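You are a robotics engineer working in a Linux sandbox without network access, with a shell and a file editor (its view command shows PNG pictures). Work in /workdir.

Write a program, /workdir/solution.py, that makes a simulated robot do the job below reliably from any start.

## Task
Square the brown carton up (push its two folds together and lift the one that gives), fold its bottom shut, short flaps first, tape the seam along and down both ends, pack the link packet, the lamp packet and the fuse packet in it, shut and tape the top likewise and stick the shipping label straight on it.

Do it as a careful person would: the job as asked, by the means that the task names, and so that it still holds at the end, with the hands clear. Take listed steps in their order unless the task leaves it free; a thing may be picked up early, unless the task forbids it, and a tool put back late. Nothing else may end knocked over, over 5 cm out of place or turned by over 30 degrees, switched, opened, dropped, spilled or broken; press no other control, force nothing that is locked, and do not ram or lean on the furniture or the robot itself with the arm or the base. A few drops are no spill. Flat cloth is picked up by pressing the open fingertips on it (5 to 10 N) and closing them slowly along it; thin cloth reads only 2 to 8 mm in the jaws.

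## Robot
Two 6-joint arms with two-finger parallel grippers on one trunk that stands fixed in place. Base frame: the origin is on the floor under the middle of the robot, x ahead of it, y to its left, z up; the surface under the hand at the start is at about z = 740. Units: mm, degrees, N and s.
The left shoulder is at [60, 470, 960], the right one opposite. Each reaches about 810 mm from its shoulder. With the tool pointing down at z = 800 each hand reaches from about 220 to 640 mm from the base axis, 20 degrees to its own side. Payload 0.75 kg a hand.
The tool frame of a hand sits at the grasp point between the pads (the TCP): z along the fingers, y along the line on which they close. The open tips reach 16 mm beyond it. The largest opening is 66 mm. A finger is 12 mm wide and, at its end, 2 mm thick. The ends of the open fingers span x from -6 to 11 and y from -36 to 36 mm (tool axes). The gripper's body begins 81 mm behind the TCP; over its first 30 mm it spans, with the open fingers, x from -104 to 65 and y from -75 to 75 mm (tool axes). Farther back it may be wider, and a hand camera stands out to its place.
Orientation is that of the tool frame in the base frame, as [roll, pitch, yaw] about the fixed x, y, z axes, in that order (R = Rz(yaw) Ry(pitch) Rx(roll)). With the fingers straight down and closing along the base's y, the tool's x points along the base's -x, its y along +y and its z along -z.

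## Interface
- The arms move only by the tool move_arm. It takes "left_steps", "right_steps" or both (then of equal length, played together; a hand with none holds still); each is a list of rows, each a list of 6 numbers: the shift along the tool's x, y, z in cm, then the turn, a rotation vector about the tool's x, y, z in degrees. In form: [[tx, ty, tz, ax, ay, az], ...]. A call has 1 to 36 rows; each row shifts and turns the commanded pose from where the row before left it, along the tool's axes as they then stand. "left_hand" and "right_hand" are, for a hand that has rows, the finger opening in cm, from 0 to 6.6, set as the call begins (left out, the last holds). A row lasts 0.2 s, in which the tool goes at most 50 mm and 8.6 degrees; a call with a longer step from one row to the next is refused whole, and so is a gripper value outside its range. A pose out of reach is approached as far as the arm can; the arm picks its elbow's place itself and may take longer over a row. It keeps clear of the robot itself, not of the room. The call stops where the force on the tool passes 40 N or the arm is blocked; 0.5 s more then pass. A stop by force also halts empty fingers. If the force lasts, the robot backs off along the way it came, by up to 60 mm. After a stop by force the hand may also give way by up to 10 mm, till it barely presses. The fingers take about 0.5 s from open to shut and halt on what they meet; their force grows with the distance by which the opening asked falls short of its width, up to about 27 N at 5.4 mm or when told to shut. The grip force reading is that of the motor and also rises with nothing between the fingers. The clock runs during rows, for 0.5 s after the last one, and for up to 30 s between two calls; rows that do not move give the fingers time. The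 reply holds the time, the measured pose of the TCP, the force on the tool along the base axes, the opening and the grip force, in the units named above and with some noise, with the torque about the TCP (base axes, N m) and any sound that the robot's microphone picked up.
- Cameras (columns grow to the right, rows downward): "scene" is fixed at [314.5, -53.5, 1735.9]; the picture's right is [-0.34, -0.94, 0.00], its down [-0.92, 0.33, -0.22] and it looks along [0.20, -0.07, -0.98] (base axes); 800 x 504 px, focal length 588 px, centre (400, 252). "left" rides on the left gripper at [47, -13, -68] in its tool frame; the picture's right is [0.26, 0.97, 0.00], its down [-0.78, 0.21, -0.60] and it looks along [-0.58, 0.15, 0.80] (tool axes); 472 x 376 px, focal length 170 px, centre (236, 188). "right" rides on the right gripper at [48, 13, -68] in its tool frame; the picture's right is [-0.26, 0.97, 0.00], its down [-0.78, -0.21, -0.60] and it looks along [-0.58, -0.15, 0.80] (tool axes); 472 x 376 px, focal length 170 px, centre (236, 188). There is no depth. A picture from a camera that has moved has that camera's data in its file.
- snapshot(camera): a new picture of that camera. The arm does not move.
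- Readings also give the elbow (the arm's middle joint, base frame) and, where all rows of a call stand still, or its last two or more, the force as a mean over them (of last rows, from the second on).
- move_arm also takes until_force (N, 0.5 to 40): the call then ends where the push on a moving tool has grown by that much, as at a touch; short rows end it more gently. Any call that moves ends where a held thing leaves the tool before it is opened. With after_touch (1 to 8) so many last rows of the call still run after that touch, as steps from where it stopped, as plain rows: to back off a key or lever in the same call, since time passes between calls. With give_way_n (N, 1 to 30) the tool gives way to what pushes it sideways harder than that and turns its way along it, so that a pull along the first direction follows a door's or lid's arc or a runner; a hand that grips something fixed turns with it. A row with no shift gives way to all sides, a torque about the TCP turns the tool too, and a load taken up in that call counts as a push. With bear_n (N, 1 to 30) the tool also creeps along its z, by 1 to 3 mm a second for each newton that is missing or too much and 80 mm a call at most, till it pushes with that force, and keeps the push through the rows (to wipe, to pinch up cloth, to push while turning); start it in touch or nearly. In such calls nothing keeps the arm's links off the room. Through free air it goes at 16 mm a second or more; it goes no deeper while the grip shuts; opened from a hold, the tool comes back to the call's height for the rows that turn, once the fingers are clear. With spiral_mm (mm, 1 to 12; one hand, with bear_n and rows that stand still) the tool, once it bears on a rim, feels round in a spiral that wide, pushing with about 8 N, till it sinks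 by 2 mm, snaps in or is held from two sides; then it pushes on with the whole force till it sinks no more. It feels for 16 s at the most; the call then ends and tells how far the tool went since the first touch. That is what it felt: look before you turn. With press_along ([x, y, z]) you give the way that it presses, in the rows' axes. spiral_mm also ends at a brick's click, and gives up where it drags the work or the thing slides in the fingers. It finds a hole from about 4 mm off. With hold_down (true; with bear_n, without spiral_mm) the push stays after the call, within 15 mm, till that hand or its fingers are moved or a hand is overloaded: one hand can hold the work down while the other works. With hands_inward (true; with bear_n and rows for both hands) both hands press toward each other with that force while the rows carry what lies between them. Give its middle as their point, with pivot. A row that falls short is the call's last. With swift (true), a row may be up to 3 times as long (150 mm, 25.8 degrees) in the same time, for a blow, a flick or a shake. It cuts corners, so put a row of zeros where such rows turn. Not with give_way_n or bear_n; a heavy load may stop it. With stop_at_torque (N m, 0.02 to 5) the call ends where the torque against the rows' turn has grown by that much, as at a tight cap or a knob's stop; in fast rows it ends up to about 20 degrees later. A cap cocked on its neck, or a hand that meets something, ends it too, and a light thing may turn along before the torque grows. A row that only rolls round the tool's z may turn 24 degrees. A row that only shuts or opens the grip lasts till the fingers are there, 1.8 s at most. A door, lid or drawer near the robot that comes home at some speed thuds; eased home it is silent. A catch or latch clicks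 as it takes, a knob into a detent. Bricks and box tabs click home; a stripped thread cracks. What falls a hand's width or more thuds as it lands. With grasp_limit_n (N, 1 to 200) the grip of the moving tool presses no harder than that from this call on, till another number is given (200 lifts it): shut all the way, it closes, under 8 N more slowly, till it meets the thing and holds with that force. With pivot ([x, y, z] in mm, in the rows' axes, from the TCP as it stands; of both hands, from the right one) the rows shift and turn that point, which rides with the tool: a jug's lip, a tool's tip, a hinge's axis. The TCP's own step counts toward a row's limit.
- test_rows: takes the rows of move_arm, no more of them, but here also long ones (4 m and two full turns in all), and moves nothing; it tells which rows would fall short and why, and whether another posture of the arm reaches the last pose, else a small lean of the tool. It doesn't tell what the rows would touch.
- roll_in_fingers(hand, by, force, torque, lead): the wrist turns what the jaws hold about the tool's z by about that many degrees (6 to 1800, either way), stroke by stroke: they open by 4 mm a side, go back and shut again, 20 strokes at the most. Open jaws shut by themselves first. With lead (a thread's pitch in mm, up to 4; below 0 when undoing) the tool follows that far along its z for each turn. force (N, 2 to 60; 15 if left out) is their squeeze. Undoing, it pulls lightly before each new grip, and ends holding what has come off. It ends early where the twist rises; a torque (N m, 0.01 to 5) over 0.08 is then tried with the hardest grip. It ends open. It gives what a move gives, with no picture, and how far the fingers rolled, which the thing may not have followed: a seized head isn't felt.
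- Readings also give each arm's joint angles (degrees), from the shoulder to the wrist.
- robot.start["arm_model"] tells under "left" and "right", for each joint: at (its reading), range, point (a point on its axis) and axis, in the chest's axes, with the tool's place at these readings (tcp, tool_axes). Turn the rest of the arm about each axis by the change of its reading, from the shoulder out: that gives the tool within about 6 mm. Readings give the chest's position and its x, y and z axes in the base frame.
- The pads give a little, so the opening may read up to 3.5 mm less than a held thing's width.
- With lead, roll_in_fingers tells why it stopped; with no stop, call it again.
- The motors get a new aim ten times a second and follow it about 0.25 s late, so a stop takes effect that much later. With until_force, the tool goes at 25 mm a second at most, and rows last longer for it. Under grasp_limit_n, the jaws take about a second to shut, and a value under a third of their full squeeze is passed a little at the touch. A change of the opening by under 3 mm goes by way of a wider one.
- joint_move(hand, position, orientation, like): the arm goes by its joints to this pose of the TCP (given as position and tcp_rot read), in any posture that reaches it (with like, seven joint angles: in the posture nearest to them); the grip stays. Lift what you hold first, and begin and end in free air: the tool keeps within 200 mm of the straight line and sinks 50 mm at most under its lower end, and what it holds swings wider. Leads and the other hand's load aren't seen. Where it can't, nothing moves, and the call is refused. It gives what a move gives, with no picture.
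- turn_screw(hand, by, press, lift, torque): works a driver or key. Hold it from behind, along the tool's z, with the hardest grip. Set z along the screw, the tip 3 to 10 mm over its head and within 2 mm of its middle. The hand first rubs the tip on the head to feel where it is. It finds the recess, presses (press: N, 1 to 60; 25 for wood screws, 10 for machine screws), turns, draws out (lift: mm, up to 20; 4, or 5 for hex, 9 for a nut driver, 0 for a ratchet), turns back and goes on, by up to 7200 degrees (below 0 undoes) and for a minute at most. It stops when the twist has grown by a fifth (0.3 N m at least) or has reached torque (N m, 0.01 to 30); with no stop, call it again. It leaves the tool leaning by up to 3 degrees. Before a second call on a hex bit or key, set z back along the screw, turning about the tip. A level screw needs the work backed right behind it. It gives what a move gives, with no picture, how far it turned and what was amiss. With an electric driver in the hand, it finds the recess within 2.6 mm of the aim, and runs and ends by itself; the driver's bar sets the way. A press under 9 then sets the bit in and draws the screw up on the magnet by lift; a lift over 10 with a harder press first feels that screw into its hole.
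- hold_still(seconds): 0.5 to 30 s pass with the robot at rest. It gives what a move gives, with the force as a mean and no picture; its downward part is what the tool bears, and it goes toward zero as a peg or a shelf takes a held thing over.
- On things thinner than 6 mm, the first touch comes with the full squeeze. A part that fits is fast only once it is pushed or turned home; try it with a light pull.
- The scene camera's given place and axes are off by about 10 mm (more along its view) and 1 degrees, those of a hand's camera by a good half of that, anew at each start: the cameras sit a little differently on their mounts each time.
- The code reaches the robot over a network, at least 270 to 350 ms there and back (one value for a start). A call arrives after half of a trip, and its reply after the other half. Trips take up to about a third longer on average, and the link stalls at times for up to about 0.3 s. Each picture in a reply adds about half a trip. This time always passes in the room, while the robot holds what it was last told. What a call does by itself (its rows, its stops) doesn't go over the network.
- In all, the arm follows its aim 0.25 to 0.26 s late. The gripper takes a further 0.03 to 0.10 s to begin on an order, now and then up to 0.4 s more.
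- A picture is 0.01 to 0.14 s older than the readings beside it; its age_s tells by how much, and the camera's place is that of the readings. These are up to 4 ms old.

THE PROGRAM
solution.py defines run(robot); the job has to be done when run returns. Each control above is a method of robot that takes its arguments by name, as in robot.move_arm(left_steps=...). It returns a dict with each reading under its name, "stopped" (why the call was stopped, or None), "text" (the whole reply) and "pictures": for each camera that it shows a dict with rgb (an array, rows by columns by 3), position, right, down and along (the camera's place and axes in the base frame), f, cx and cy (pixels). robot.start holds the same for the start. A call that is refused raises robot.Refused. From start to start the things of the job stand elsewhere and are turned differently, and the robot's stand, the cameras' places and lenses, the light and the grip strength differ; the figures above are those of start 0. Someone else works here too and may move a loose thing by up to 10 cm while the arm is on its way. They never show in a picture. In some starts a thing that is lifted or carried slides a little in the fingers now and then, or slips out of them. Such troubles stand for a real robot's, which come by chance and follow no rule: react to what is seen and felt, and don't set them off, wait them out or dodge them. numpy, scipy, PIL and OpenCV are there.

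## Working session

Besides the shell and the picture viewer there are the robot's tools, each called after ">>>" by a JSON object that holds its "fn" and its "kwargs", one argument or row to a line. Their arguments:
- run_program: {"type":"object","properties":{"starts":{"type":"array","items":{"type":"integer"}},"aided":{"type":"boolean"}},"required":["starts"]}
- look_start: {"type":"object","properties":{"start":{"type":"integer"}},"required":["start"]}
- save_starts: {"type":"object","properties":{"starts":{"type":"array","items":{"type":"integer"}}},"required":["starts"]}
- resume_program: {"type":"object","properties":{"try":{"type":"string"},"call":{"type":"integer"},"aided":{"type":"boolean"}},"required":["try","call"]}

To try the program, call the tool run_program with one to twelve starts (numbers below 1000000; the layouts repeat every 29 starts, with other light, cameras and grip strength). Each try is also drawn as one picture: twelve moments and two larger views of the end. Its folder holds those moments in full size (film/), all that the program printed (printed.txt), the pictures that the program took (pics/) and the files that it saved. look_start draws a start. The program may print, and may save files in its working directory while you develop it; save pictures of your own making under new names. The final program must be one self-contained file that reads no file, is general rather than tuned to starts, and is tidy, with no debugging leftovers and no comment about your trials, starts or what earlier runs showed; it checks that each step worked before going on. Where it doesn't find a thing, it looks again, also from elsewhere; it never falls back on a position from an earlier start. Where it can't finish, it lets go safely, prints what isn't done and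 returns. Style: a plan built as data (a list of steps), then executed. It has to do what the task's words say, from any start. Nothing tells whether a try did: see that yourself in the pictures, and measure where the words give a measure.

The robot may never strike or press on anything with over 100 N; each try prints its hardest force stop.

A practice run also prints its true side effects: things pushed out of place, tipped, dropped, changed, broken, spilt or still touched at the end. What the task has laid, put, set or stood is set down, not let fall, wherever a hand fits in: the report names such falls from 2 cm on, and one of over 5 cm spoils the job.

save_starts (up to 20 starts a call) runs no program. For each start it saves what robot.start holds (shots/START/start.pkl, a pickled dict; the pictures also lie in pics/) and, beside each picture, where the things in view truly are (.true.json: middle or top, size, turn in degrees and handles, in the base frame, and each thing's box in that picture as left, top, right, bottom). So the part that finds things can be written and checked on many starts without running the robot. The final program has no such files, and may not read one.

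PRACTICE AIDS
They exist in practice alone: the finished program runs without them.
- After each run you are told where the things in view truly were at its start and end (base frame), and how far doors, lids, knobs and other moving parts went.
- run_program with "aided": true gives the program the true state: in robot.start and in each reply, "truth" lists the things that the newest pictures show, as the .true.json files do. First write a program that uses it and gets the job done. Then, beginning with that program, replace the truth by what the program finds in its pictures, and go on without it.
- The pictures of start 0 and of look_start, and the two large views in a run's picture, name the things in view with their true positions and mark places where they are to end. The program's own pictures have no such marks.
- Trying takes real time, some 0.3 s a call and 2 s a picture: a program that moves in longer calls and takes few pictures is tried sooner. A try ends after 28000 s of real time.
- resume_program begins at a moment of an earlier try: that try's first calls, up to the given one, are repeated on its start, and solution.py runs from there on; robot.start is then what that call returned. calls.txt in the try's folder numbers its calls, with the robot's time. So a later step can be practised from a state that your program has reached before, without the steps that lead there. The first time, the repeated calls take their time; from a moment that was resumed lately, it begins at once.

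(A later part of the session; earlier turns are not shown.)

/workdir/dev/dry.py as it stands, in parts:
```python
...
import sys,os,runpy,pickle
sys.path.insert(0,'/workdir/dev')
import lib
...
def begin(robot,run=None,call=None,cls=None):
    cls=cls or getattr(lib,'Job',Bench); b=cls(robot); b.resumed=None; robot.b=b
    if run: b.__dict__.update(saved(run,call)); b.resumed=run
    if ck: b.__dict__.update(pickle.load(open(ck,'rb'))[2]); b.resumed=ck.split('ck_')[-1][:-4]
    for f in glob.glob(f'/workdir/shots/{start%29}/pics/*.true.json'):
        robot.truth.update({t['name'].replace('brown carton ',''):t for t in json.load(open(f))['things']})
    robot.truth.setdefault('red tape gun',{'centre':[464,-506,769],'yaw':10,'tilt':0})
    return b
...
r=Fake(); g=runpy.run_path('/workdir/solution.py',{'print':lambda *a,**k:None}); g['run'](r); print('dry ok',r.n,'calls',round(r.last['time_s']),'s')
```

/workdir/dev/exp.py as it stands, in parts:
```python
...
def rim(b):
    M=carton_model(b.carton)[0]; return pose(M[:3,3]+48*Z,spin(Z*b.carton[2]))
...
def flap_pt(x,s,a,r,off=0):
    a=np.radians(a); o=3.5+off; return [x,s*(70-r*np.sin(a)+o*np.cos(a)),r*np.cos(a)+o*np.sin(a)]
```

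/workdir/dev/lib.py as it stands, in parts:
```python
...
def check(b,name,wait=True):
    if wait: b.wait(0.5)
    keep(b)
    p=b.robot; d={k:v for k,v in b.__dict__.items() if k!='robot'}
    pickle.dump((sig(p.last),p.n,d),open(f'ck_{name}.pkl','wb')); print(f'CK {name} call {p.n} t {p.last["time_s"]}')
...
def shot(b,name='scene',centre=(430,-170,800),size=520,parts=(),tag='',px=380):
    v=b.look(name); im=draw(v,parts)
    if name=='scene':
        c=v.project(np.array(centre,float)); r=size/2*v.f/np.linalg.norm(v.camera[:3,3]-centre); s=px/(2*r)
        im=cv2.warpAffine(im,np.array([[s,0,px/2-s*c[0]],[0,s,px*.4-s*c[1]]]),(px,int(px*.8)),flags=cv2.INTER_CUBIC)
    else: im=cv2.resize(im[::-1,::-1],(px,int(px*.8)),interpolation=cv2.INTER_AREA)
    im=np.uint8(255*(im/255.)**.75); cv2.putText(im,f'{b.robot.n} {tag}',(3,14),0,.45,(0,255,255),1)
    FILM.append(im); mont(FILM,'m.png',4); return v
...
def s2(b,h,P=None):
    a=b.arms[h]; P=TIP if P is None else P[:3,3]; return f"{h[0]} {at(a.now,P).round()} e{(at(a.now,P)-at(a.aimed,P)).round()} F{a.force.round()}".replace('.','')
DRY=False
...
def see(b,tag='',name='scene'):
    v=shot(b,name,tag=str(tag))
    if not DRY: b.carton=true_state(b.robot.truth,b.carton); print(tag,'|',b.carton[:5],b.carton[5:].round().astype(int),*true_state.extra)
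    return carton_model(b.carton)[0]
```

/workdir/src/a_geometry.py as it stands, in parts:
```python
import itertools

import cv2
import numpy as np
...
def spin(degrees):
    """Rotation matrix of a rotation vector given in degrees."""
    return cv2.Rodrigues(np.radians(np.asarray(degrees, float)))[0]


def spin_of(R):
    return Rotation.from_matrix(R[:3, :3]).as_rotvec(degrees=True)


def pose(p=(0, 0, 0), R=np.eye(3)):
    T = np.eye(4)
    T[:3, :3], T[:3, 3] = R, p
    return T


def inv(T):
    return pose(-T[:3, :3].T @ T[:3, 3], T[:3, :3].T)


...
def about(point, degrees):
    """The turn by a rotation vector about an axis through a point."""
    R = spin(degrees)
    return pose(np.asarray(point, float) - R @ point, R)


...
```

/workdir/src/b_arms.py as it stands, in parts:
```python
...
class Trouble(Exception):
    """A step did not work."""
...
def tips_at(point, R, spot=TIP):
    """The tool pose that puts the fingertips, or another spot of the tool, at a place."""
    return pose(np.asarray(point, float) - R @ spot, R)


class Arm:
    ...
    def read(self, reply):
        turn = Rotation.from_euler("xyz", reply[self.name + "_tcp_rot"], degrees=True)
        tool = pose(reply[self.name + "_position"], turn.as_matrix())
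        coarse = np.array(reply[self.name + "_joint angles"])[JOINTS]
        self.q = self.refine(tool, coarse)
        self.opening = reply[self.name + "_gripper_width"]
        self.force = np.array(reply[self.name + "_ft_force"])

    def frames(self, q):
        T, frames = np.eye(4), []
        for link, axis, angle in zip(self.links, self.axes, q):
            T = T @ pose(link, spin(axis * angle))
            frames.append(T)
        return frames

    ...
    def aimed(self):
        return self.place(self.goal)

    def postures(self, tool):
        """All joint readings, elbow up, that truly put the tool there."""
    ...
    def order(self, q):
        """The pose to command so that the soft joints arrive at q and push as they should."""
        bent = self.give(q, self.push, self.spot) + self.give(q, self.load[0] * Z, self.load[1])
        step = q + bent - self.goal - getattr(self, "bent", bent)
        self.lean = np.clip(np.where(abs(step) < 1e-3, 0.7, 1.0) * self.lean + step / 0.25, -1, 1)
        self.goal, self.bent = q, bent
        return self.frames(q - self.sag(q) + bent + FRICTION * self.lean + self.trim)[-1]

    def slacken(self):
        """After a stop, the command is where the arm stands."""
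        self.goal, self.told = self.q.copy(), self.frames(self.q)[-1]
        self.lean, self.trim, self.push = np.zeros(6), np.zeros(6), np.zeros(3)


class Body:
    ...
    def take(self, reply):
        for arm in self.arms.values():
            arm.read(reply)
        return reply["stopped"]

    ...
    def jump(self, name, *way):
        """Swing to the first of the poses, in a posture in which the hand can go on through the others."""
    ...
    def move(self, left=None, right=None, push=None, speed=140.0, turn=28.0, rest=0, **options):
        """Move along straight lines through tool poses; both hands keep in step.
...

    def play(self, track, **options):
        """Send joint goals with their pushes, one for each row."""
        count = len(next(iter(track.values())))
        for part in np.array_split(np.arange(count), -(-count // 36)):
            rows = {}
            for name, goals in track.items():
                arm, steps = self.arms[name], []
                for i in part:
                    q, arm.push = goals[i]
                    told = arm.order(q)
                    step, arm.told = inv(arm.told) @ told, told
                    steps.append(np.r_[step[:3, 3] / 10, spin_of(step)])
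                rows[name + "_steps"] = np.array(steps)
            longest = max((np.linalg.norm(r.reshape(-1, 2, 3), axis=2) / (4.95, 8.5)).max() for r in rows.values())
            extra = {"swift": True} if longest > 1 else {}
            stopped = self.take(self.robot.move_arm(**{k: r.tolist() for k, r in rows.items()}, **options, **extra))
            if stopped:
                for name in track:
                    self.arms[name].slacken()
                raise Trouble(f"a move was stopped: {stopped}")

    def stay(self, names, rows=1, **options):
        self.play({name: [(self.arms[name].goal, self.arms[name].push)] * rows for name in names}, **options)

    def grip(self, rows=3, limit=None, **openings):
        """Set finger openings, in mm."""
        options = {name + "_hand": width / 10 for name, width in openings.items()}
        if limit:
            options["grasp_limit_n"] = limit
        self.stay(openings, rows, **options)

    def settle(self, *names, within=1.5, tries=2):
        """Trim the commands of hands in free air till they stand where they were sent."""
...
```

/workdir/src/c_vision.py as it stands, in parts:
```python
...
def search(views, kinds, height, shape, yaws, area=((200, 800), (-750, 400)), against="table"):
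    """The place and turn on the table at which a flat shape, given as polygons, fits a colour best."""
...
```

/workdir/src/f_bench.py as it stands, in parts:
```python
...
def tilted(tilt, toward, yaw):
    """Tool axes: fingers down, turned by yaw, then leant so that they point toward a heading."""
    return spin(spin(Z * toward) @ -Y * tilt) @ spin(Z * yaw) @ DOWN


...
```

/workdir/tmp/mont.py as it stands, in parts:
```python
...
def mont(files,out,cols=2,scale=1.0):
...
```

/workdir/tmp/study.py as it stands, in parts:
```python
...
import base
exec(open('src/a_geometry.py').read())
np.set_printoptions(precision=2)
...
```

>>> {"fn": "resume_program", "kwargs": {
  "try": "017_start35",
  "call": 101,
  "aided": true
}}

```text
start 35: the program crashed; ended at 179 s after 17 calls; force stops 0; side effects: ks carton front bottom is still touched; ks carton right bottom is still touched; picture: runs/022_start35/film.png
truly, at the start (base frame, mm): link packet middle [428.0, 64.0, 757.0], turned -68.0 degrees; brown carton inside top [378.0, -140.0, 813.0], turned -90.0 degrees; lamp packet middle [398.0, 224.0, 759.0], turned -66.0 degrees; fuse packet middle [302.0, 61.0, 755.0], turned -161.0 degrees; shipping label middle [573.0, 90.0, 815.0], turned -90.0 degrees; brown carton left bottom flap middle [340.0, -110.0, 748.0], turned to 0.0 degrees (shut 90.0, open 0.0); brown carton front bottom flap middle [336.0, -140.0, 742.0], turned to 0.0 degrees (shut 90.0, open 0.0); brown carton left wall middle [420.0, -110.0, 748.0], turned to 2.0 degrees (shut 90.0, open 0.0); brown carton back bottom flap middle [336.0, -280.0, 751.0], turned to 0.0 degrees (shut 90.0, open 0.0); brown carton back wall middle [420.0, -280.0, 751.0], turned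 to 178.0 degrees (shut 90.0, open 0.0); brown carton left top flap middle [500.0, -110.0, 748.0], turned to 0.0 degrees (shut 90.0, open 0.0); brown carton front top flap middle [504.0, -140.0, 742.0], turned to 0.0 degrees (shut 90.0, open 0.0); brown carton back top flap middle [504.0, -280.0, 751.0], turned to 0.0 degrees (shut 90.0, open 0.0); label feeder middle [606.0, 90.0, 777.0], turned -90.0 degrees
truly, at the end (base frame, mm): brown carton middle [339.0, -108.0, 879.0], turned -88.0 degrees; link packet middle [492.0, 222.0, 757.0], turned -180.0 degrees; lamp packet middle [397.0, 224.0, 759.0], turned -66.0 degrees; fuse packet middle [302.0, 231.0, 755.0], turned -180.0 degrees; shipping label middle [573.0, 90.0, 815.0], turned -90.0 degrees; brown carton left bottom flap middle [413.0, -43.0, 914.0], turned to 88.5 degrees (shut 90.0, open 0.0); brown carton right bottom flap middle [420.0, -175.0, 914.0], turned to 87.3 degrees (shut 90.0, open 0.0); brown carton front bottom flap middle [375.0, -107.0, 947.0], turned to 46.2 degrees (shut 90.0, open 0.0); brown carton left wall middle [408.0, -7.0, 869.0], turned to 87.3 degrees (shut 90.0, open 0.0); brown carton right wall middle [413.0, -211.0, 869.0], turned to 87.3 degrees (shut 90.0, open 0.0); brown carton back bottom flap middle [493.0, -110.0, 941.0], turned to -0.0 degrees (shut 90.0, open 0.0); brown carton left top flap middle [396.0, -8.0, 790.0], turned to 1.2 degrees (shut 90.0, open 0.0); brown carton right top flap middle [402.0, -211.0, 790.0], turned to -0.0 degrees (shut 90.0, open 0.0); brown carton back wall middle [481.0, -110.0, 858.0], turned to 92.7 degrees (shut 90.0, open 0.0); brown carton front top flap middle [326.0, -109.0, 796.0], turned to -1.4 degrees (shut 90.0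, open 0.0); brown carton back top flap middle [474.0, -110.0, 775.0], turned to -7.0 degrees (shut 90.0, open 0.0)
truly, parts that move: brown carton left bottom flap turns from 90 (shut) to 0 (open) degrees: 0 at the start, 0 to 90.7 on the way, 88.5 at the end; brown carton front bottom flap turns from 90 (shut) to 0 (open) degrees: 0 at the start, 0 to 46.2 on the way, 46.2 at the end; brown carton left wall turns from 90 (shut) to 0 (open) degrees: 2 at the start, 2 to 88.8 on the way, 87.3 at the end; brown carton back bottom flap turns from 90 (shut) to 0 (open) degrees: 0 at the start, 0 to 0 on the way, -0 at the end; brown carton back wall turns from 90 (shut) to 0 (open) degrees: 178 at the start, 91.2 to 178 on the way, 92.7 at the end; brown carton left top flap turns from 90 (shut) to 0 (open) degrees: 0 at the start, 0 to 1.2 on the way, 1.2 at the end; brown carton front top flap turns from 90 (shut) to 0 (open) degrees: 0 at the start, -1.5 to 0.6 on the way, -1.4 at the end; brown carton back top flap turns from 90 (shut) to 0 (open) degrees: 0 at the start, -7 to 0 on the way, -7 at the end
Traceback (most recent call last):
  File "solution.py", line 15, in run
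    b.move(**roll(a),push={h:-3*Z*(a<30) for h in HANDS},turn=20,rest=1); rep(a)
    ~~~~~~^^^^^^^^^^^^^^^^^^^^^^^^^^^^^^^^^^^^^^^^^^^^^^^^^^^^^^^^^^^^^^
  File "/workdir/src/b_arms.py", line 249, in move
    self.play({name: goals[1:] + goals[-1:] * rest for name, goals in track.items()}, **options)
    ~~~~~~~~~^^^^^^^^^^^^^^^^^^^^^^^^^^^^^^^^^^^^^^^^^^^^^^^^^^^^^^^^^^^^^^^^^^^^^^^^^^^^^^^^^^^
  File "/workdir/src/b_arms.py", line 270, in play
    raise Trouble(f"a move was stopped: {stopped}")
lib.Trouble: a move was stopped: stopped in row 4 (left hand): the held thing left the tool; the commanded pose is now the measured one
```

```bash
cd /workdir; cat runs/022_start35/log.txt
```

```text
resumed /017_start35/ck_s5.pkl 1.8
 | [ 401.5 -112.   -89.7  -89.9   88.8] [1 0 0 0 0 0 0 1] -0.6 0.5
l [334 -50 907] e[ 3  3 -1] F[-4  7  5] r [ 335 -175  908] e[ 3 -4 -0] F[-2 -4  4]
92 | [ 402.9 -112.1  -90.5  -89.9   87.2] [ 1 91  0 90  0  0  0  1] -0.8 2.6
l [335 -50 907] e[ 6  3 -1] F[ 4 -3  5] r [ 333 -174  908] e[ 3 -2 -0] F[ 0 -2  3]
pinch | [ 403.4 -111.2  -89.9  -90.    87.2] [ 1 91  0 91  0  0  0  1] -0.9 2.6
l [329 -54 910] e[-0 -1  1] F[-2  2  3] r [ 332 -172  908] e[ 2 -0 -0] F[-4 -1 -0]
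20 | [ 403.9 -109.   -88.3  -90.    87.2] [11 87  0 90 -1  0  0  1] -0.9 1.8
l [330 -54 913] e[-0 -1  3] F[-6  6  2] r [ 333 -171  911] e[2 0 2] F[-3 -1  2]
40 | [ 403.3 -108.8  -88.6  -89.9   87.2] [31 88  0 88 -1  0  0  1] -1.1 1.9
l [335 -54 917] e[ 4 -1  8] F[-6  5  4] r [ 337 -172  917] e[ 6 -0  8] F[-6 -4  9]
55 | [ 405.5 -109.2  -88.7  -91.8   87.2] [42 88  0 88 -2  0  0  1] -0.9 1.8
  [118] stopped in row 4 (left hand): the held thing left the tool; the commanded pose is now the measured one
```

```bash
cd /workdir
cat > solution.py <<'E'
import sys; sys.path.insert(0,'/workdir/dev')
from exp import *
def run(robot):
    b=begin(robot,'022_start35',117); F=pose([403.5,-109.5,907.5],spin(Z*-89.7)); G=F@pose(-Y*70)
    def rep(t): print(s2(b,'left'),s2(b,'right')); see(b,t)
    b.move(**{h:about(G[:3,3],F[:3,0]*30)@b.arms[h].aimed for h in HANDS},rest=1); rep('back'); b.grip(left=16,right=16)
    b.move(**{h:b.arms[h].aimed@pose([0,0,-130]) for h in HANDS},speed=70); rep('free'); check(b,'s7')
    F=rim(b)
    def long(a,c,off=0,up=0):
        return dict(left=F@pose(Z*up)@tips_at(flap_pt(-10,-1,a,58,off),tilted(55,75,75),HEEL),right=F@pose(Z*up)@tips_at(flap_pt(40,1,c,56,off),tilted(42,180,180),HEEL+[0,-19,0]))
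    print(long(0,0)['right'])
    b.move(**long(22,0,15,40),left_hand=0,right_hand=4); b.move(**long(22,0,12),rest=1); b.settle(*HANDS); rep('beside')
    def push(a,c,f): return {'left':f*F[:3,:3]@[0,np.cos(np.radians(a)),-np.sin(np.radians(a))],'right':f*F[:3,:3]@[0,-np.cos(np.radians(c)),-np.sin(np.radians(c))]}
    b.move(**long(22,0),speed=50)
    for a,c,f in ((40,20,6),(58,42,7),(76,66,7),(90,90,7)):
        b.move(**long(a,c),push=push(a,c,f),speed=40,rest=1); rep(a)
    b.move(push=push(90,90,11),rest=1); rep('11N'); shot(b,'left'); shot(b,'right')
    b.move(push=push(90,90,4),rest=1); rep('4N'); check(b,'s8')
E
python dev/dry.py 35; python - <<'E'
import sys; sys.path.insert(0,'/workdir/dev')
from exp import *
print(tilted(42,180,180))
E
```

```text
[[ 0.7 -0.  -0.7]
 [-0.  -1.   0. ]
 [-0.7  0.  -0.7]]Traceback (most recent call last):
  File "/workdir/dev/dry.py", line 40, in <module>
    r=Fake(); g=runpy.run_path('/workdir/solution.py',{'print':lambda *a,**k:None}); g['run'](r); print('dry ok',r.n,'calls',round(r.last['time_s']),'s')
                                                                                     ~~~~~~~~^^^
  File "/workdir/solution.py", line 12, in run
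    b.move(**long(22,0,15,40),left_hand=0,right_hand=4); b.move(**long(22,0,12),rest=1); b.settle(*HANDS); rep('beside')
    ~~~~~~^^^^^^^^^^^^^^^^^^^^^^^^^^^^^^^^^^^^^^^^^^^^^
  File "/workdir/src/b_arms.py", line 247, in move
    q = self.arms[name].onward(track[name][-1][0], blend(start, end, share))
  File "/workdir/src/b_arms.py", line 135, in onward
    raise Trouble(f"the {self.name} wrist would have to flip")
lib.Trouble: the left wrist would have to flip
```

```bash
cd /workdir; python - <<'E'
s=open('solution.py').read()
s=s.replace("    print(long(0,0)['right'])\n","""    if DRY: import sys; sys.stderr.write(str([b.left.goal]+[b.left.postures(p['left']) for p in (long(22,0,15,40),long(90,90))])+'\\n')
    b.move(**{h:pose(Z*30)@b.arms[h].aimed for h in HANDS})
    for h,w in seq([long(22,0,15,40),long(90,90)]).items(): b.jump(h,*w)
""")
open('solution.py','w').write(s)
E
python dev/dry.py 35
```

```text
dry ok 17 calls 30 s[array([  37.8,   26.5,   74. , -131.8,  -73.6,  123.5]), [array([ 77.8,  40.5,  50.9, -52.5,  68.3,  73.8]), array([  77.8,   40.5,   50.9,  127.5,  -68.2, -106.2])], [array([ 72.4,  47.7,  56.5, -57.1,  56.6,  82. ]), array([ 72.4,  47.7,  56.5, 122.9, -56.4, -98. ])]]
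```

>>> {"fn": "resume_program", "kwargs": {
  "try": "022_start35",
  "call": 117,
  "aided": true
}}

```text
start 35: the program crashed; ended at 179 s after 1 calls; force stops 0; side effects: ks carton left bottom is still touched; ks carton front bottom is still touched; ks carton right bottom is still touched; picture: runs/023_start35/film.png
truly, at the start (base frame, mm): link packet middle [428.0, 64.0, 757.0], turned -68.0 degrees; brown carton inside top [378.0, -140.0, 813.0], turned -90.0 degrees; lamp packet middle [398.0, 224.0, 759.0], turned -66.0 degrees; fuse packet middle [302.0, 61.0, 755.0], turned -161.0 degrees; shipping label middle [573.0, 90.0, 815.0], turned -90.0 degrees; brown carton left bottom flap middle [340.0, -110.0, 748.0], turned to 0.0 degrees (shut 90.0, open 0.0); brown carton front bottom flap middle [336.0, -140.0, 742.0], turned to 0.0 degrees (shut 90.0, open 0.0); brown carton left wall middle [420.0, -110.0, 748.0], turned to 2.0 degrees (shut 90.0, open 0.0); brown carton back bottom flap middle [336.0, -280.0, 751.0], turned to 0.0 degrees (shut 90.0, open 0.0); brown carton back wall middle [420.0, -280.0, 751.0], turned to 178.0 degrees (shut 90.0, open 0.0); brown carton left top flap middle [500.0, -110.0, 748.0], turned to 0.0 degrees (shut 90.0, open 0.0); brown carton front top flap middle [504.0, -140.0, 742.0], turned to 0.0 degrees (shut 90.0, open 0.0); brown carton back top flap middle [504.0, -280.0, 751.0], turned to 0.0 degrees (shut 90.0, open 0.0); label feeder middle [606.0, 90.0, 777.0], turned -90.0 degrees
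truly, at the end (base frame, mm): brown carton middle [330.0, -107.0, 860.0], turned -89.0 degrees; link packet middle [492.0, 222.0, 757.0], turned -180.0 degrees; brown carton inside top [402.0, -106.0, 902.0], turned -89.0 degrees; lamp packet middle [397.0, 224.0, 759.0], turned -66.0 degrees; fuse packet middle [302.0, 231.0, 755.0], turned -180.0 degrees; shipping label middle [573.0, 90.0, 815.0], turned -90.0 degrees; brown carton left bottom flap middle [400.0, -43.0, 905.0], turned to 88.1 degrees (shut 90.0, open 0.0); brown carton front bottom flap middle [349.0, -106.0, 939.0], turned to 30.4 degrees (shut 90.0, open 0.0); brown carton right bottom flap middle [405.0, -175.0, 907.0], turned to 85.2 degrees (shut 90.0, open 0.0); brown carton right wall middle [404.0, -211.0, 860.0], turned to 87.2 degrees (shut 90.0, open 0.0); brown carton left wall middle [400.0, -7.0, 860.0], turned to 87.2 degrees (shut 90.0, open 0.0); brown carton back bottom flap middle [474.0, -111.0, 943.0], turned to 0.0 degrees (shut 90.0, open 0.0); brown carton back wall middle [474.0, -111.0, 859.0], turned to 92.8 degrees (shut 90.0, open 0.0); brown carton right top flap middle [403.0, -211.0, 780.0], turned to -0.0 degrees (shut 90.0, open 0.0); brown carton left top flap middle [400.0, -8.0, 780.0], turned to 1.2 degrees (shut 90.0, open 0.0); brown carton front top flap middle [329.0, -107.0, 776.0], turned to -0.1 degrees (shut 90.0, open 0.0)
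truly, parts that move: brown carton left bottom flap turns from 90 (shut) to 0 (open) degrees: 0 at the start, 0 to 90.7 on the way, 88.1 at the end; brown carton front bottom flap turns from 90 (shut) to 0 (open) degrees: 0 at the start, 0 to 42.2 on the way, 30.4 at the end; brown carton left wall turns from 90 (shut) to 0 (open) degrees: 2 at the start, 2 to 88.8 on the way, 87.2 at the end; brown carton back bottom flap turns from 90 (shut) to 0 (open) degrees: 0 at the start, 0 to 0 on the way, 0 at the end; brown carton back wall turns from 90 (shut) to 0 (open) degrees: 178 at the start, 91.2 to 178 on the way, 92.8 at the end; brown carton left top flap turns from 90 (shut) to 0 (open) degrees: 0 at the start, 0 to 1.2 on the way, 1.2 at the end; brown carton front top flap turns from 90 (shut) to 0 (open) degrees: 0 at the start, -1.5 to 0.6 on the way, -0.1 at the end; brown carton back top flap turns from 90 (shut) to 0 (open) degrees: 0 at the start, -0.5 to 0 on the way, -0.5 at the end
Traceback (most recent call last):
  File "solution.py", line 6, in run
    b.move(**{h:about(G[:3,3],F[:3,0]*30)@b.arms[h].aimed for h in HANDS},rest=1); rep('back'); b.grip(left=16,right=16)
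    ~~~~~~^^^^^^^^^^^^^^^^^^^^^^^^^^^^^^^^^^^^^^^^^^^^^^^^^^^^^^^^^^^^^^^^^^^^^^^
  File "/workdir/src/b_arms.py", line 249, in move
    self.play({name: goals[1:] + goals[-1:] * rest for name, goals in track.items()}, **options)
    ~~~~~~~~~^^^^^^^^^^^^^^^^^^^^^^^^^^^^^^^^^^^^^^^^^^^^^^^^^^^^^^^^^^^^^^^^^^^^^^^^^^^^^^^^^^^
  File "/workdir/src/b_arms.py", line 270, in play
    raise Trouble(f"a move was stopped: {stopped}")
lib.Trouble: a move was stopped: stopped in row 5 (left hand): the held thing left the tool; the commanded pose is now the measured one
```

```bash
cd /workdir; cat runs/023_start35/log.txt
```

```text
  [118] stopped in row 5 (left hand): the held thing left the tool; the commanded pose is now the measured one
```

```bash
cd /workdir; python - <<'E'
s=open('src/b_arms.py').read()
old=s[s.index("        count = len(next(iter(track.values())))"):s.index("    def stay(self")]
new='''        done, count = 0, len(next(iter(track.values())))
        for _ in range(count + 3):
            part, rows = range(done, min(count, done + 36)), {}
            for name, goals in track.items():
                arm, steps = self.arms[name], []
                for i in part:
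                    q, arm.push = goals[i]
                    told = arm.order(q)
                    step, arm.told = inv(arm.told) @ told, told
                    steps.append(np.r_[step[:3, 3] / 10, spin_of(step)])
                rows[name + "_steps"] = np.array(steps)
            longest = max((np.linalg.norm(r.reshape(-1, 2, 3), axis=2) / (4.95, 8.5)).max() for r in rows.values())
            extra = {"swift": True} if longest > 1 else {}
            stopped = self.take(self.robot.move_arm(**{k: r.tolist() for k, r in rows.items()}, **options, **extra))
            if not stopped:
                done = part.stop
                if done == count:
                    return
            elif "left the tool" in stopped and not carrying:
                row = re.search(r"row (\\d+)", stopped)
                done = part[min(int(row[1]), len(part)) - 1 if row else -1]
                for name in track:
                    self.arms[name].told = self.arms[name].frames(self.arms[name].q)[-1]
            else:
                break
        for name in track:
            self.arms[name].slacken()
        raise Trouble(f"a move was stopped: {stopped}")

'''
s=s.replace(old,new).replace("def play(self, track, **options):","def play(self, track, carrying=False, **options):").replace('one for each row."""','one for each row. Losing hold ends only a carrying move."""')
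open('src/b_arms.py','w').write(s)
s=open('src/a_geometry.py').read().replace("import itertools\n","import itertools\nimport re\n"); open('src/a_geometry.py','w').write(s)
E
python dev/dry.py 35 2>&1 | tail -1
```

```text
dry ok 17 calls 30 s
```

>>> {"fn": "resume_program", "kwargs": {
  "try": "022_start35",
  "call": 117,
  "aided": true
}}

```text
start 35: the program crashed; ended at 190 s after 9 calls; force stops 0; side effects: ks carton front bottom is still touched; ks carton right bottom is still touched; picture: runs/024_start35/film.png
truly, at the start (base frame, mm): link packet middle [428.0, 64.0, 757.0], turned -68.0 degrees; brown carton inside top [378.0, -140.0, 813.0], turned -90.0 degrees; lamp packet middle [398.0, 224.0, 759.0], turned -66.0 degrees; fuse packet middle [302.0, 61.0, 755.0], turned -161.0 degrees; shipping label middle [573.0, 90.0, 815.0], turned -90.0 degrees; brown carton left bottom flap middle [340.0, -110.0, 748.0], turned to 0.0 degrees (shut 90.0, open 0.0); brown carton front bottom flap middle [336.0, -140.0, 742.0], turned to 0.0 degrees (shut 90.0, open 0.0); brown carton left wall middle [420.0, -110.0, 748.0], turned to 2.0 degrees (shut 90.0, open 0.0); brown carton back bottom flap middle [336.0, -280.0, 751.0], turned to 0.0 degrees (shut 90.0, open 0.0); brown carton back wall middle [420.0, -280.0, 751.0], turned to 178.0 degrees (shut 90.0, open 0.0); brown carton left top flap middle [500.0, -110.0, 748.0], turned to 0.0 degrees (shut 90.0, open 0.0); brown carton front top flap middle [504.0, -140.0, 742.0], turned to 0.0 degrees (shut 90.0, open 0.0); brown carton back top flap middle [504.0, -280.0, 751.0], turned to 0.0 degrees (shut 90.0, open 0.0); label feeder middle [606.0, 90.0, 777.0], turned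 -90.0 degrees
truly, at the end (base frame, mm): brown carton middle [366.0, -205.0, 964.0], turned -85.0 degrees; link packet middle [492.0, 222.0, 757.0], turned -180.0 degrees; brown carton inside top [446.0, -194.0, 985.0], turned -85.0 degrees; lamp packet middle [397.0, 224.0, 759.0], turned -66.0 degrees; fuse packet middle [302.0, 231.0, 755.0], turned -180.0 degrees; shipping label middle [573.0, 90.0, 815.0], turned -90.0 degrees; brown carton front bottom flap middle [394.0, -190.0, 1041.0], turned to 11.5 degrees (shut 90.0, open 0.0); brown carton right bottom flap middle [457.0, -261.0, 1006.0], turned to 76.5 degrees (shut 90.0, open 0.0); brown carton right wall middle [445.0, -305.0, 962.0], turned to 87.2 degrees (shut 90.0, open 0.0); brown carton left bottom flap middle [440.0, -131.0, 979.0], turned to 87.5 degrees (shut 90.0, open 0.0); brown carton back bottom flap middle [526.0, -190.0, 1006.0], turned to 0.0 degrees (shut 90.0, open 0.0); brown carton front top flap middle [344.0, -220.0, 885.0], turned to -1.4 degrees (shut 90.0, open 0.0); brown carton back wall middle [505.0, -205.0, 926.0], turned to 92.8 degrees (shut 90.0, open 0.0); brown carton left wall middle [426.0, -104.0, 929.0], turned to 87.2 degrees (shut 90.0, open 0.0); brown carton back top flap middle [482.0, -220.0, 847.0], turned to 1.1 degrees (shut 90.0, open 0.0); brown carton left top flap middle [406.0, -119.0, 853.0], turned to 1.2 degrees (shut 90.0, open 0.0)
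truly, parts that move: brown carton left bottom flap turns from 90 (shut) to 0 (open) degrees: 0 at the start, 0 to 88.4 on the way, 87.5 at the end; brown carton front bottom flap turns from 90 (shut) to 0 (open) degrees: 0 at the start, 0 to 42.2 on the way, 11.5 at the end; brown carton left wall turns from 90 (shut) to 0 (open) degrees: 2 at the start, 2 to 87.3 on the way, 87.2 at the end; brown carton back bottom flap turns from 90 (shut) to 0 (open) degrees: 0 at the start, 0 to 0 on the way, 0 at the end; brown carton back wall turns from 90 (shut) to 0 (open) degrees: 178 at the start, 92.7 to 178 on the way, 92.8 at the end; brown carton left top flap turns from 90 (shut) to 0 (open) degrees: 0 at the start, 0 to 1.2 on the way, 1.2 at the end; brown carton front top flap turns from 90 (shut) to 0 (open) degrees: 0 at the start, -1.8 to 0.1 on the way, -1.4 at the end; brown carton back top flap turns from 90 (shut) to 0 (open) degrees: 0 at the start, 0 to 1.3 on the way, 1.1 at the end
Traceback (most recent call last):
  File "solution.py", line 13, in run
    for h,w in seq([long(22,0,15,40),long(90,90)]).items(): b.jump(h,*w)
                                                            ~~~~~~^^^^^^
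  File "/workdir/src/b_arms.py", line 217, in jump
    q = arm.entry(way)
  File "/workdir/src/b_arms.py", line 150, in entry
    raise Trouble(f"the {self.name} hand cannot follow a way from {way[0][:3, 3].round()}")
lib.Trouble: the left hand cannot follow a way from [ 362. -197. 1040.]
```

```bash
cd /workdir; cat runs/024_start35/log.txt
```

```text
  [118] stopped in row 5 (left hand): the held thing left the tool; the commanded pose is now the measured one
  [119] stopped in row 3 (left hand): the held thing left the tool; the commanded pose is now the measured one
l [334 -56 914] e[ 4 -3  6] F[ 8 -9 -2] r [ 340 -171  914] e[9 1 6] F[ 8  3 -2]
back | [ 408.9 -106.1  -87.2  -89.9   87.2] [19 82  0 88 -2  0  1  1] -0.8 1.8
l [ 376   32 1004] e[ 5 -1  7] F[ 4 -4 -2] r [ 379 -258 1000] e[ 7 -1  3] F[ 0  1 -5]
free | [ 434.1 -201.6  -84.6 -106.    87.2] [12 77  0 88 -1  0  1  1] 42.1 15.9
CK s7 call 125 t 188.5
```

View /workdir/runs/024_start35/m.png

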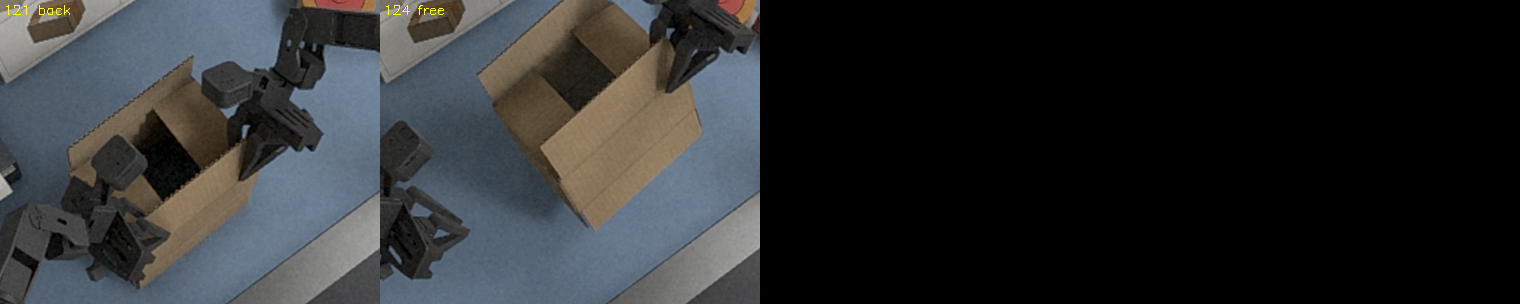

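```bash
cd /workdir; cat > solution.py <<'E'
import sys; sys.path.insert(0,'/workdir/dev')
from exp import *
def run(robot):
    b=begin(robot,'022_start35',117); F=pose([403.5,-109.5,907.5],spin(Z*-89.7)); G=F@pose(-Y*70)
    def rep(t): print(s2(b,'left'),s2(b,'right')); see(b,t)
    b.move(**{h:about(G[:3,3],F[:3,0]*7)@b.arms[h].aimed for h in HANDS},rest=1); rep('back')
    out=lambda h,s:b.arms[h].aimed@pose([0,s*9,-3])
    b.move(left=out('left',-np.sign(b.left.aimed[:3,1]@F[:3,1])),left_hand=2.2,rest=1); rep('open')
    b.move(left=pose(-F[:3,0]*45)@b.left.aimed@pose(-30*Z),speed=60); b.move(left=pose(Z*70)@b.left.aimed); rep('out')
    near=lambda a,off=0,up=0,t=58: F@pose(Z*up)@tips_at(flap_pt(-10,-1,a,t,off),tilted(55,75,75),HEEL)
    far=lambda a,off=0,up=0: F@pose(Z*up)@tips_at(flap_pt(45,1,a,56,off),tilted(42,180,180),HEEL+[0,-19,0])
    b.jump('left',near(38,15,30),near(90)); b.move(left=near(38,8),rest=1); b.settle('left')
    def push(s,a,f): return f*F[:3,:3]@[0,-s*np.cos(np.radians(a)),-np.sin(np.radians(a))]
    b.move(left=near(38),speed=30); b.move(left=near(42),push={'left':push(-1,72,9)},speed=30,rest=1); rep('took')
    b.move(right=out('right',-np.sign(b.right.aimed[:3,1]@F[:3,1])),right_hand=2.2,rest=1)
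    b.move(right=pose(F[:3,0]*45)@b.right.aimed@pose(-30*Z),speed=60); rep('out')
    b.move(left=[near(a) for a in (60,75,90)],right=pose(Z*70)@b.right.aimed,push={'left':[push(-1,80,8),push(-1,90,8),-12*Z]},speed=50,rest=1); rep('near')
    b.jump('right',far(0,10,40),far(90)); b.move(right=far(0,10),right_hand=4,rest=1); b.settle('right'); b.move(right=far(0),speed=40)
    for a,f in ((20,7),(45,7),(70,7),(90,7)):
        p=push(1,a,f); b.move(right=far(a),push={'right':p,'left':-14*Z-p*[.7,.7,0]},speed=40,rest=1); rep(a)
    b.move(push={'right':-16*Z,'left':-4*Z},rest=1); rep('16N'); shot(b,'left'); shot(b,'right')
    b.move(left=near(90,12),push={'left':0*Z},rest=1); rep('right alone'); check(b,'s8')
E
python dev/dry.py 35
```

```text
dry ok 22 calls 39 s
```

```bash
cd /workdir; sed -i 's/b.move(left=near(38,8),rest=1)/b.move(left=near(38,8),left_hand=0,rest=1)/' solution.py
```

```text
(no output)
```

>>> {"fn": "resume_program", "kwargs": {
  "try": "022_start35",
  "call": 117,
  "aided": true
}}

```text
start 35: the program crashed; ended at 210 s after 21 calls; force stops 0; side effects: none; picture: runs/025_start35/film.png
truly, at the start (base frame, mm): link packet middle [428.0, 64.0, 757.0], turned -68.0 degrees; brown carton inside top [378.0, -140.0, 813.0], turned -90.0 degrees; lamp packet middle [398.0, 224.0, 759.0], turned -66.0 degrees; fuse packet middle [302.0, 61.0, 755.0], turned -161.0 degrees; shipping label middle [573.0, 90.0, 815.0], turned -90.0 degrees; brown carton left bottom flap middle [340.0, -110.0, 748.0], turned to 0.0 degrees (shut 90.0, open 0.0); brown carton front bottom flap middle [336.0, -140.0, 742.0], turned to 0.0 degrees (shut 90.0, open 0.0); brown carton left wall middle [420.0, -110.0, 748.0], turned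 to 2.0 degrees (shut 90.0, open 0.0); brown carton back bottom flap middle [336.0, -280.0, 751.0], turned to 0.0 degrees (shut 90.0, open 0.0); brown carton back wall middle [420.0, -280.0, 751.0], turned to 178.0 degrees (shut 90.0, open 0.0); brown carton left top flap middle [500.0, -110.0, 748.0], turned to 0.0 degrees (shut 90.0, open 0.0); brown carton front top flap middle [504.0, -140.0, 742.0], turned to 0.0 degrees (shut 90.0, open 0.0); brown carton back top flap middle [504.0, -280.0, 751.0], turned to 0.0 degrees (shut 90.0, open 0.0); label feeder middle [606.0, 90.0, 777.0], turned -90.0 degrees
truly, at the end (base frame, mm): brown carton middle [388.0, -128.0, 859.0], turned -125.0 degrees; link packet middle [492.0, 222.0, 757.0], turned -180.0 degrees; brown carton inside top [447.0, -169.0, 901.0], turned -125.0 degrees; lamp packet middle [397.0, 224.0, 759.0], turned -66.0 degrees; fuse packet middle [302.0, 231.0, 755.0], turned -180.0 degrees; shipping label middle [573.0, 90.0, 815.0], turned -90.0 degrees; brown carton front bottom flap middle [394.0, -132.0, 942.0], turned to 12.3 degrees (shut 90.0, open 0.0); brown carton right bottom flap middle [408.0, -225.0, 913.0], turned to 74.3 degrees (shut 90.0, open 0.0); brown carton left bottom flap middle [485.0, -115.0, 911.0], turned to 77.9 degrees (shut 90.0, open 0.0); brown carton left wall middle [505.0, -86.0, 859.0], turned to 89.5 degrees (shut 90.0, open 0.0); brown carton back bottom flap middle [505.0, -211.0, 943.0], turned to 0.0 degrees (shut 90.0, open 0.0); brown carton front top flap middle [388.0, -128.0, 775.0], turned to -0.4 degrees (shut 90.0, open 0.0); brown carton right wall middle [388.0, -253.0, 859.0], turned to 89.5 degrees (shut 90.0, open 0.0); brown carton back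 wall middle [505.0, -211.0, 859.0], turned to 90.5 degrees (shut 90.0, open 0.0); brown carton left top flap middle [505.0, -87.0, 779.0], turned to 1.1 degrees (shut 90.0, open 0.0); brown carton back top flap middle [505.0, -211.0, 775.0], turned to 1.3 degrees (shut 90.0, open 0.0)
truly, parts that move: brown carton left bottom flap turns from 90 (shut) to 0 (open) degrees: 0 at the start, 0 to 88.4 on the way, 77.9 at the end; brown carton front bottom flap turns from 90 (shut) to 0 (open) degrees: 0 at the start, 0 to 42.2 on the way, 12.3 at the end; brown carton left wall turns from 90 (shut) to 0 (open) degrees: 2 at the start, 2 to 89.5 on the way, 89.5 at the end; brown carton back bottom flap turns from 90 (shut) to 0 (open) degrees: 0 at the start, 0 to 0 on the way, 0 at the end; brown carton back wall turns from 90 (shut) to 0 (open) degrees: 178 at the start, 90.5 to 178 on the way, 90.5 at the end; brown carton left top flap turns from 90 (shut) to 0 (open) degrees: 0 at the start, 0 to 1.2 on the way, 1.1 at the end; brown carton front top flap turns from 90 (shut) to 0 (open) degrees: 0 at the start, -1.5 to 0 on the way, -0.4 at the end; brown carton back top flap turns from 90 (shut) to 0 (open) degrees: 0 at the start, 0 to 1.3 on the way, 1.3 at the end
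Traceback (most recent call last):
  File "solution.py", line 18, in run
    b.jump('right',far(0,10,40),far(90)); b.move(right=far(0,10),right_hand=4,rest=1); b.settle('right'); b.move(right=far(0),speed=40)
    ~~~~~~^^^^^^^^^^^^^^^^^^^^^^^^^^^^^^
  File "/workdir/src/b_arms.py", line 223, in jump
    self.swing(name, q)
    ~~~~~~~~~~^^^^^^^^^
  File "/workdir/src/b_arms.py", line 206, in swing
    raise Trouble(f"the {name} arm was stopped: {stopped}")
lib.Trouble: the right arm was stopped: stopped (right hand): the held thing left the tool; the commanded pose is now the measured one
```

```bash
cd /workdir; cat runs/025_start35/log.txt
```

```text
l [332 -54 913] e[ 2 -1  4] F[ 9 -7  2] r [ 335 -172  913] e[3 0 3] F[ 7  2 -0]
back | [ 404.2 -109.1  -88.8  -89.9   87.3] [39 87  0 88  0  0  0  1] -1.0 1.8
l [327 -52 918] e[ 1 -1  0] F[  9 -10  -1] r [ 333 -171  913] e[2 0 4] F[8 2 2]
open | [ 403.5 -109.4  -89.2  -89.9   87.3] [38 87  0 88  0  0  0  1] -1.1 2.2
l [ 342   13 1000] e[-1 -1 -2] F[ 0 -2 -3] r [ 333 -171  913] e[2 1 4] F[ 6  2 -0]
out | [ 402.6 -108.4  -88.9  -89.9   87.3] [38 87  0 88  0  0  1  1] -1.1 2.2
l [ 369 -102  954] e[-4 -1 -2] F[-3 -2  6] r [ 334 -172  913] e[ 3 -0  4] F[ 3  2 -1]
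took | [ 403.4 -109.4  -89.   -89.8   87.5] [42 86  0 88  0  0  1  1] -1.2 2.2
l [380 -95 948] e[ 7  6 -9] F[ 0 -1  3] r [ 344 -238  933] e[0 0 1] F[ 0  1 -4]
out | [ 423.8 -184.9  -98.7  -95.9   88.5] [22 84  0 85 -1  0  1  1] -0.9 1.7
l [ 388 -100  901] e[ -7   0 -13] F[0 0 4] r [ 346 -240 1003] e[ 2 -1  0] F[ 1 -1 -2]
near | [ 406.2 -220.6 -111.8 -111.    88.6] [16 75  0 84 -1  0  1  1] 23.4 36.0
  [138] stopped (right hand): the held thing left the tool; the commanded pose is now the measured one
```

View /workdir/runs/025_start35/m.png

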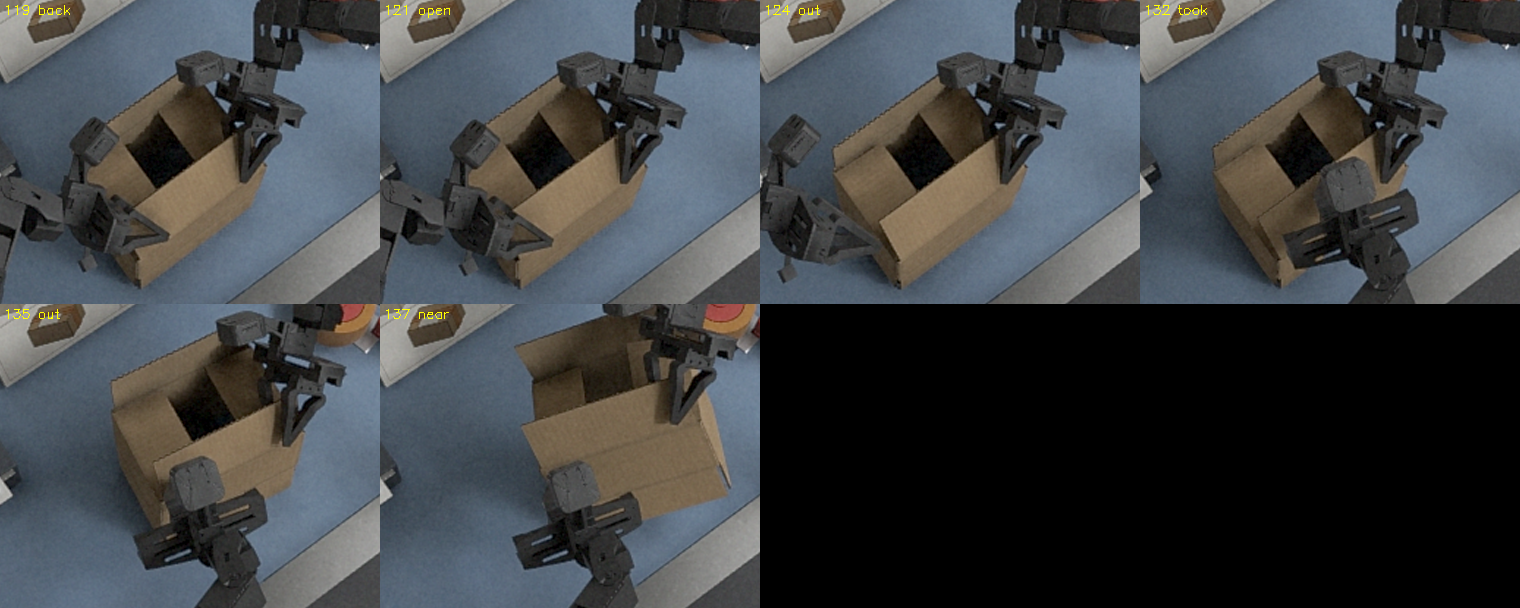

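```bash
cd /workdir; cat > solution.py <<'E'
import sys; sys.path.insert(0,'/workdir/dev')
from exp import *
def run(robot):
    b=begin(robot,'025_start35',132); F=pose([403.5,-109.5,907.5],spin(Z*-89.7)); G=F@pose(-Y*70)
    def rep(t): print(s2(b,'left'),s2(b,'right')); see(b,t)
    near=lambda a,off=0,up=0,t=58: F@pose(Z*up)@tips_at(flap_pt(-10,-1,a,t,off),tilted(55,75,75),HEEL)
    far=lambda a,off=0,up=0: F@pose(Z*up)@tips_at(flap_pt(45,1,a,56,off),tilted(42,180,180),HEEL+[0,-19,0])
    def push(s,a,f): return f*F[:3,:3]@[0,-s*np.cos(np.radians(a)),-np.sin(np.radians(a))]
    t=F[:3,:3]@spin(-X*46)@Z
    b.move(left=near(46),right=pose(t*10)@b.right.aimed,push={'left':push(-1,75,10)},right_hand=1.4,speed=30,rest=1); rep('up')
    b.move(left=near(50),right=pose(t*22)@b.right.aimed,right_hand=2.6,speed=40,rest=1); rep('up2')
    b.move(right=pose(F[:3,0]*55)@b.right.aimed,speed=60); rep('out')
    if abs(b.carton[1]+110)>15: return
    b.move(left=[near(a) for a in (60,75,90)],right=pose(Z*60)@b.right.aimed,push={'left':[push(-1,80,8),push(-1,90,8),-12*Z]},speed=50,rest=1); rep('near')
    b.jump('right',far(0,10,40),far(90)); b.move(right=far(0,10),right_hand=4,rest=1); b.settle('right'); b.move(right=far(0),speed=40)
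    for a,f in ((20,6),(45,6),(70,6),(90,6)):
        p=push(1,a,f); b.move(right=far(a),push={'right':p,'left':-14*Z-p*[.7,.7,0]},speed=40,rest=1); rep(a)
    b.move(push={'right':-16*Z,'left':-4*Z},rest=1); rep('16N'); shot(b,'left'); shot(b,'right')
    b.move(left=near(90,12),push={'left':0*Z},rest=1); rep('right alone'); check(b,'s8')
E
python dev/dry.py 35
```

```text
dry ok 13 calls 24 s
```

>>> {"fn": "resume_program", "kwargs": {
  "try": "025_start35",
  "call": 132,
  "aided": true
}}

```text
start 35: the program ran to its end; ended at 207 s after 6 calls; force stops 0; side effects: ks carton right bottom is still touched; ks carton front bottom is still touched; picture: runs/026_start35/film.png
truly, at the start (base frame, mm): link packet middle [428.0, 64.0, 757.0], turned -68.0 degrees; brown carton inside top [378.0, -140.0, 813.0], turned -90.0 degrees; lamp packet middle [398.0, 224.0, 759.0], turned -66.0 degrees; fuse packet middle [302.0, 61.0, 755.0], turned -161.0 degrees; shipping label middle [573.0, 90.0, 815.0], turned -90.0 degrees; brown carton left bottom flap middle [340.0, -110.0, 748.0], turned to 0.0 degrees (shut 90.0, open 0.0); brown carton front bottom flap middle [336.0, -140.0, 742.0], turned to 0.0 degrees (shut 90.0, open 0.0); brown carton left wall middle [420.0, -110.0, 748.0], turned to 2.0 degrees (shut 90.0, open 0.0); brown carton back bottom flap middle [336.0, -280.0, 751.0], turned to 0.0 degrees (shut 90.0, open 0.0); brown carton back wall middle [420.0, -280.0, 751.0], turned to 178.0 degrees (shut 90.0, open 0.0); brown carton left top flap middle [500.0, -110.0, 748.0], turned to 0.0 degrees (shut 90.0, open 0.0); brown carton front top flap middle [504.0, -140.0, 742.0], turned to 0.0 degrees (shut 90.0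, open 0.0); brown carton back top flap middle [504.0, -280.0, 751.0], turned to 0.0 degrees (shut 90.0, open 0.0); label feeder middle [606.0, 90.0, 777.0], turned -90.0 degrees
truly, at the end (base frame, mm): brown carton middle [368.0, -160.0, 867.0], turned -98.0 degrees; link packet middle [492.0, 222.0, 757.0], turned -180.0 degrees; brown carton inside top [442.0, -170.0, 905.0], turned -98.0 degrees; lamp packet middle [397.0, 224.0, 759.0], turned -66.0 degrees; fuse packet middle [302.0, 231.0, 755.0], turned -180.0 degrees; shipping label middle [573.0, 90.0, 815.0], turned -90.0 degrees; brown carton right bottom flap middle [433.0, -240.0, 913.0], turned to 79.8 degrees (shut 90.0, open 0.0); brown carton front bottom flap middle [386.0, -162.0, 947.0], turned to 21.2 degrees (shut 90.0, open 0.0); brown carton left bottom flap middle [449.0, -108.0, 908.0], turned to 87.7 degrees (shut 90.0, open 0.0); brown carton right wall middle [424.0, -274.0, 863.0], turned to 87.4 degrees (shut 90.0, open 0.0); brown carton left wall middle [454.0, -72.0, 863.0], turned to 87.4 degrees (shut 90.0, open 0.0); brown carton back bottom flap middle [514.0, -187.0, 943.0], turned to 0.0 degrees (shut 90.0, open 0.0); brown carton back wall middle [509.0, -187.0, 859.0], turned to 92.6 degrees (shut 90.0, open 0.0); brown carton right top flap middle [420.0, -273.0, 783.0], turned to -0.0 degrees (shut 90.0, open 0.0); brown carton front top flap middle [363.0, -159.0, 783.0], turned to -0.7 degrees (shut 90.0, open 0.0); brown carton left top flap middle [449.0, -72.0, 783.0], turned to 1.1 degrees (shut 90.0, open 0.0)
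truly, parts that move: brown carton left bottom flap turns from 90 (shut) to 0 (open) degrees: 0 at the start, 0 to 88.4 on the way, 87.7 at the end; brown carton front bottom flap turns from 90 (shut) to 0 (open) degrees: 0 at the start, 0 to 45 on the way, 21.2 at the end; brown carton left wall turns from 90 (shut) to 0 (open) degrees: 2 at the start, 2 to 87.5 on the way, 87.4 at the end; brown carton back bottom flap turns from 90 (shut) to 0 (open) degrees: 0 at the start, 0 to 0 on the way, 0 at the end; brown carton back wall turns from 90 (shut) to 0 (open) degrees: 178 at the start, 92.5 to 178 on the way, 92.6 at the end; brown carton left top flap turns from 90 (shut) to 0 (open) degrees: 0 at the start, 0 to 1.2 on the way, 1.1 at the end; brown carton front top flap turns from 90 (shut) to 0 (open) degrees: 0 at the start, -1.5 to 0 on the way, -0.7 at the end; brown carton back top flap turns from 90 (shut) to 0 (open) degrees: 0 at the start, 0 to 0.8 on the way, 0.8 at the end
```

```bash
cd /workdir; cat runs/026_start35/log.txt
```

```text
l [ 375 -100  951] e[-1  1 -3] F[-4  9  6] r [ 339 -173  918] e[ 0 -1  1] F[-7 -2 -3]
up | [ 409.  -108.9  -87.6  -90.    87.5] [45 87  0 88 -1  0  1  1] 0.2 2.7
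l [381 -98 948] e[ 2  2 -3] F[-4  4  7] r [ 355 -174  929] e[ 1 -3 -3] F[-5 -2 -4]
up2 | [ 423.9 -107.2  -82.2  -90.1   87.4] [44 86  0 88 -2  0  1  1] 3.3 5.1
l [388 -95 941] e[  8   6 -10] F[-0  1  2] r [ 357 -226  932] e[3 1 0] F[ 9  3 -3]
out | [ 438.8 -173.   -98.2  -93.1   87.4] [21 80  0 88 -1  0  1  1] -0.8 1.9
```

```bash
cd /workdir; python - <<'E'
s=open('solution.py').read()
s=s[:s.index("    b.move(left=near(46)")]+'''    def S(): shot(b,'right',px=470); print(b.right.opening,b.robot.last['right_finger_force'],b.robot.last['right_moment'])
    S()
    b.move(left=near(46),right=pose(t*10)@b.right.aimed,push={'left':push(-1,90,10)},right_hand=1.4,speed=30,rest=1); rep('up'); S()
    b.move(left=near(50),right=pose(t*22)@b.right.aimed,right_hand=2.6,speed=40,rest=1); rep('up2'); S()
    b.grip(right=50); rep('wide'); S()
    mont(FILM[::2],'m.png',2)
'''
open('solution.py','w').write(s)
E
```

```text
(no output)
```

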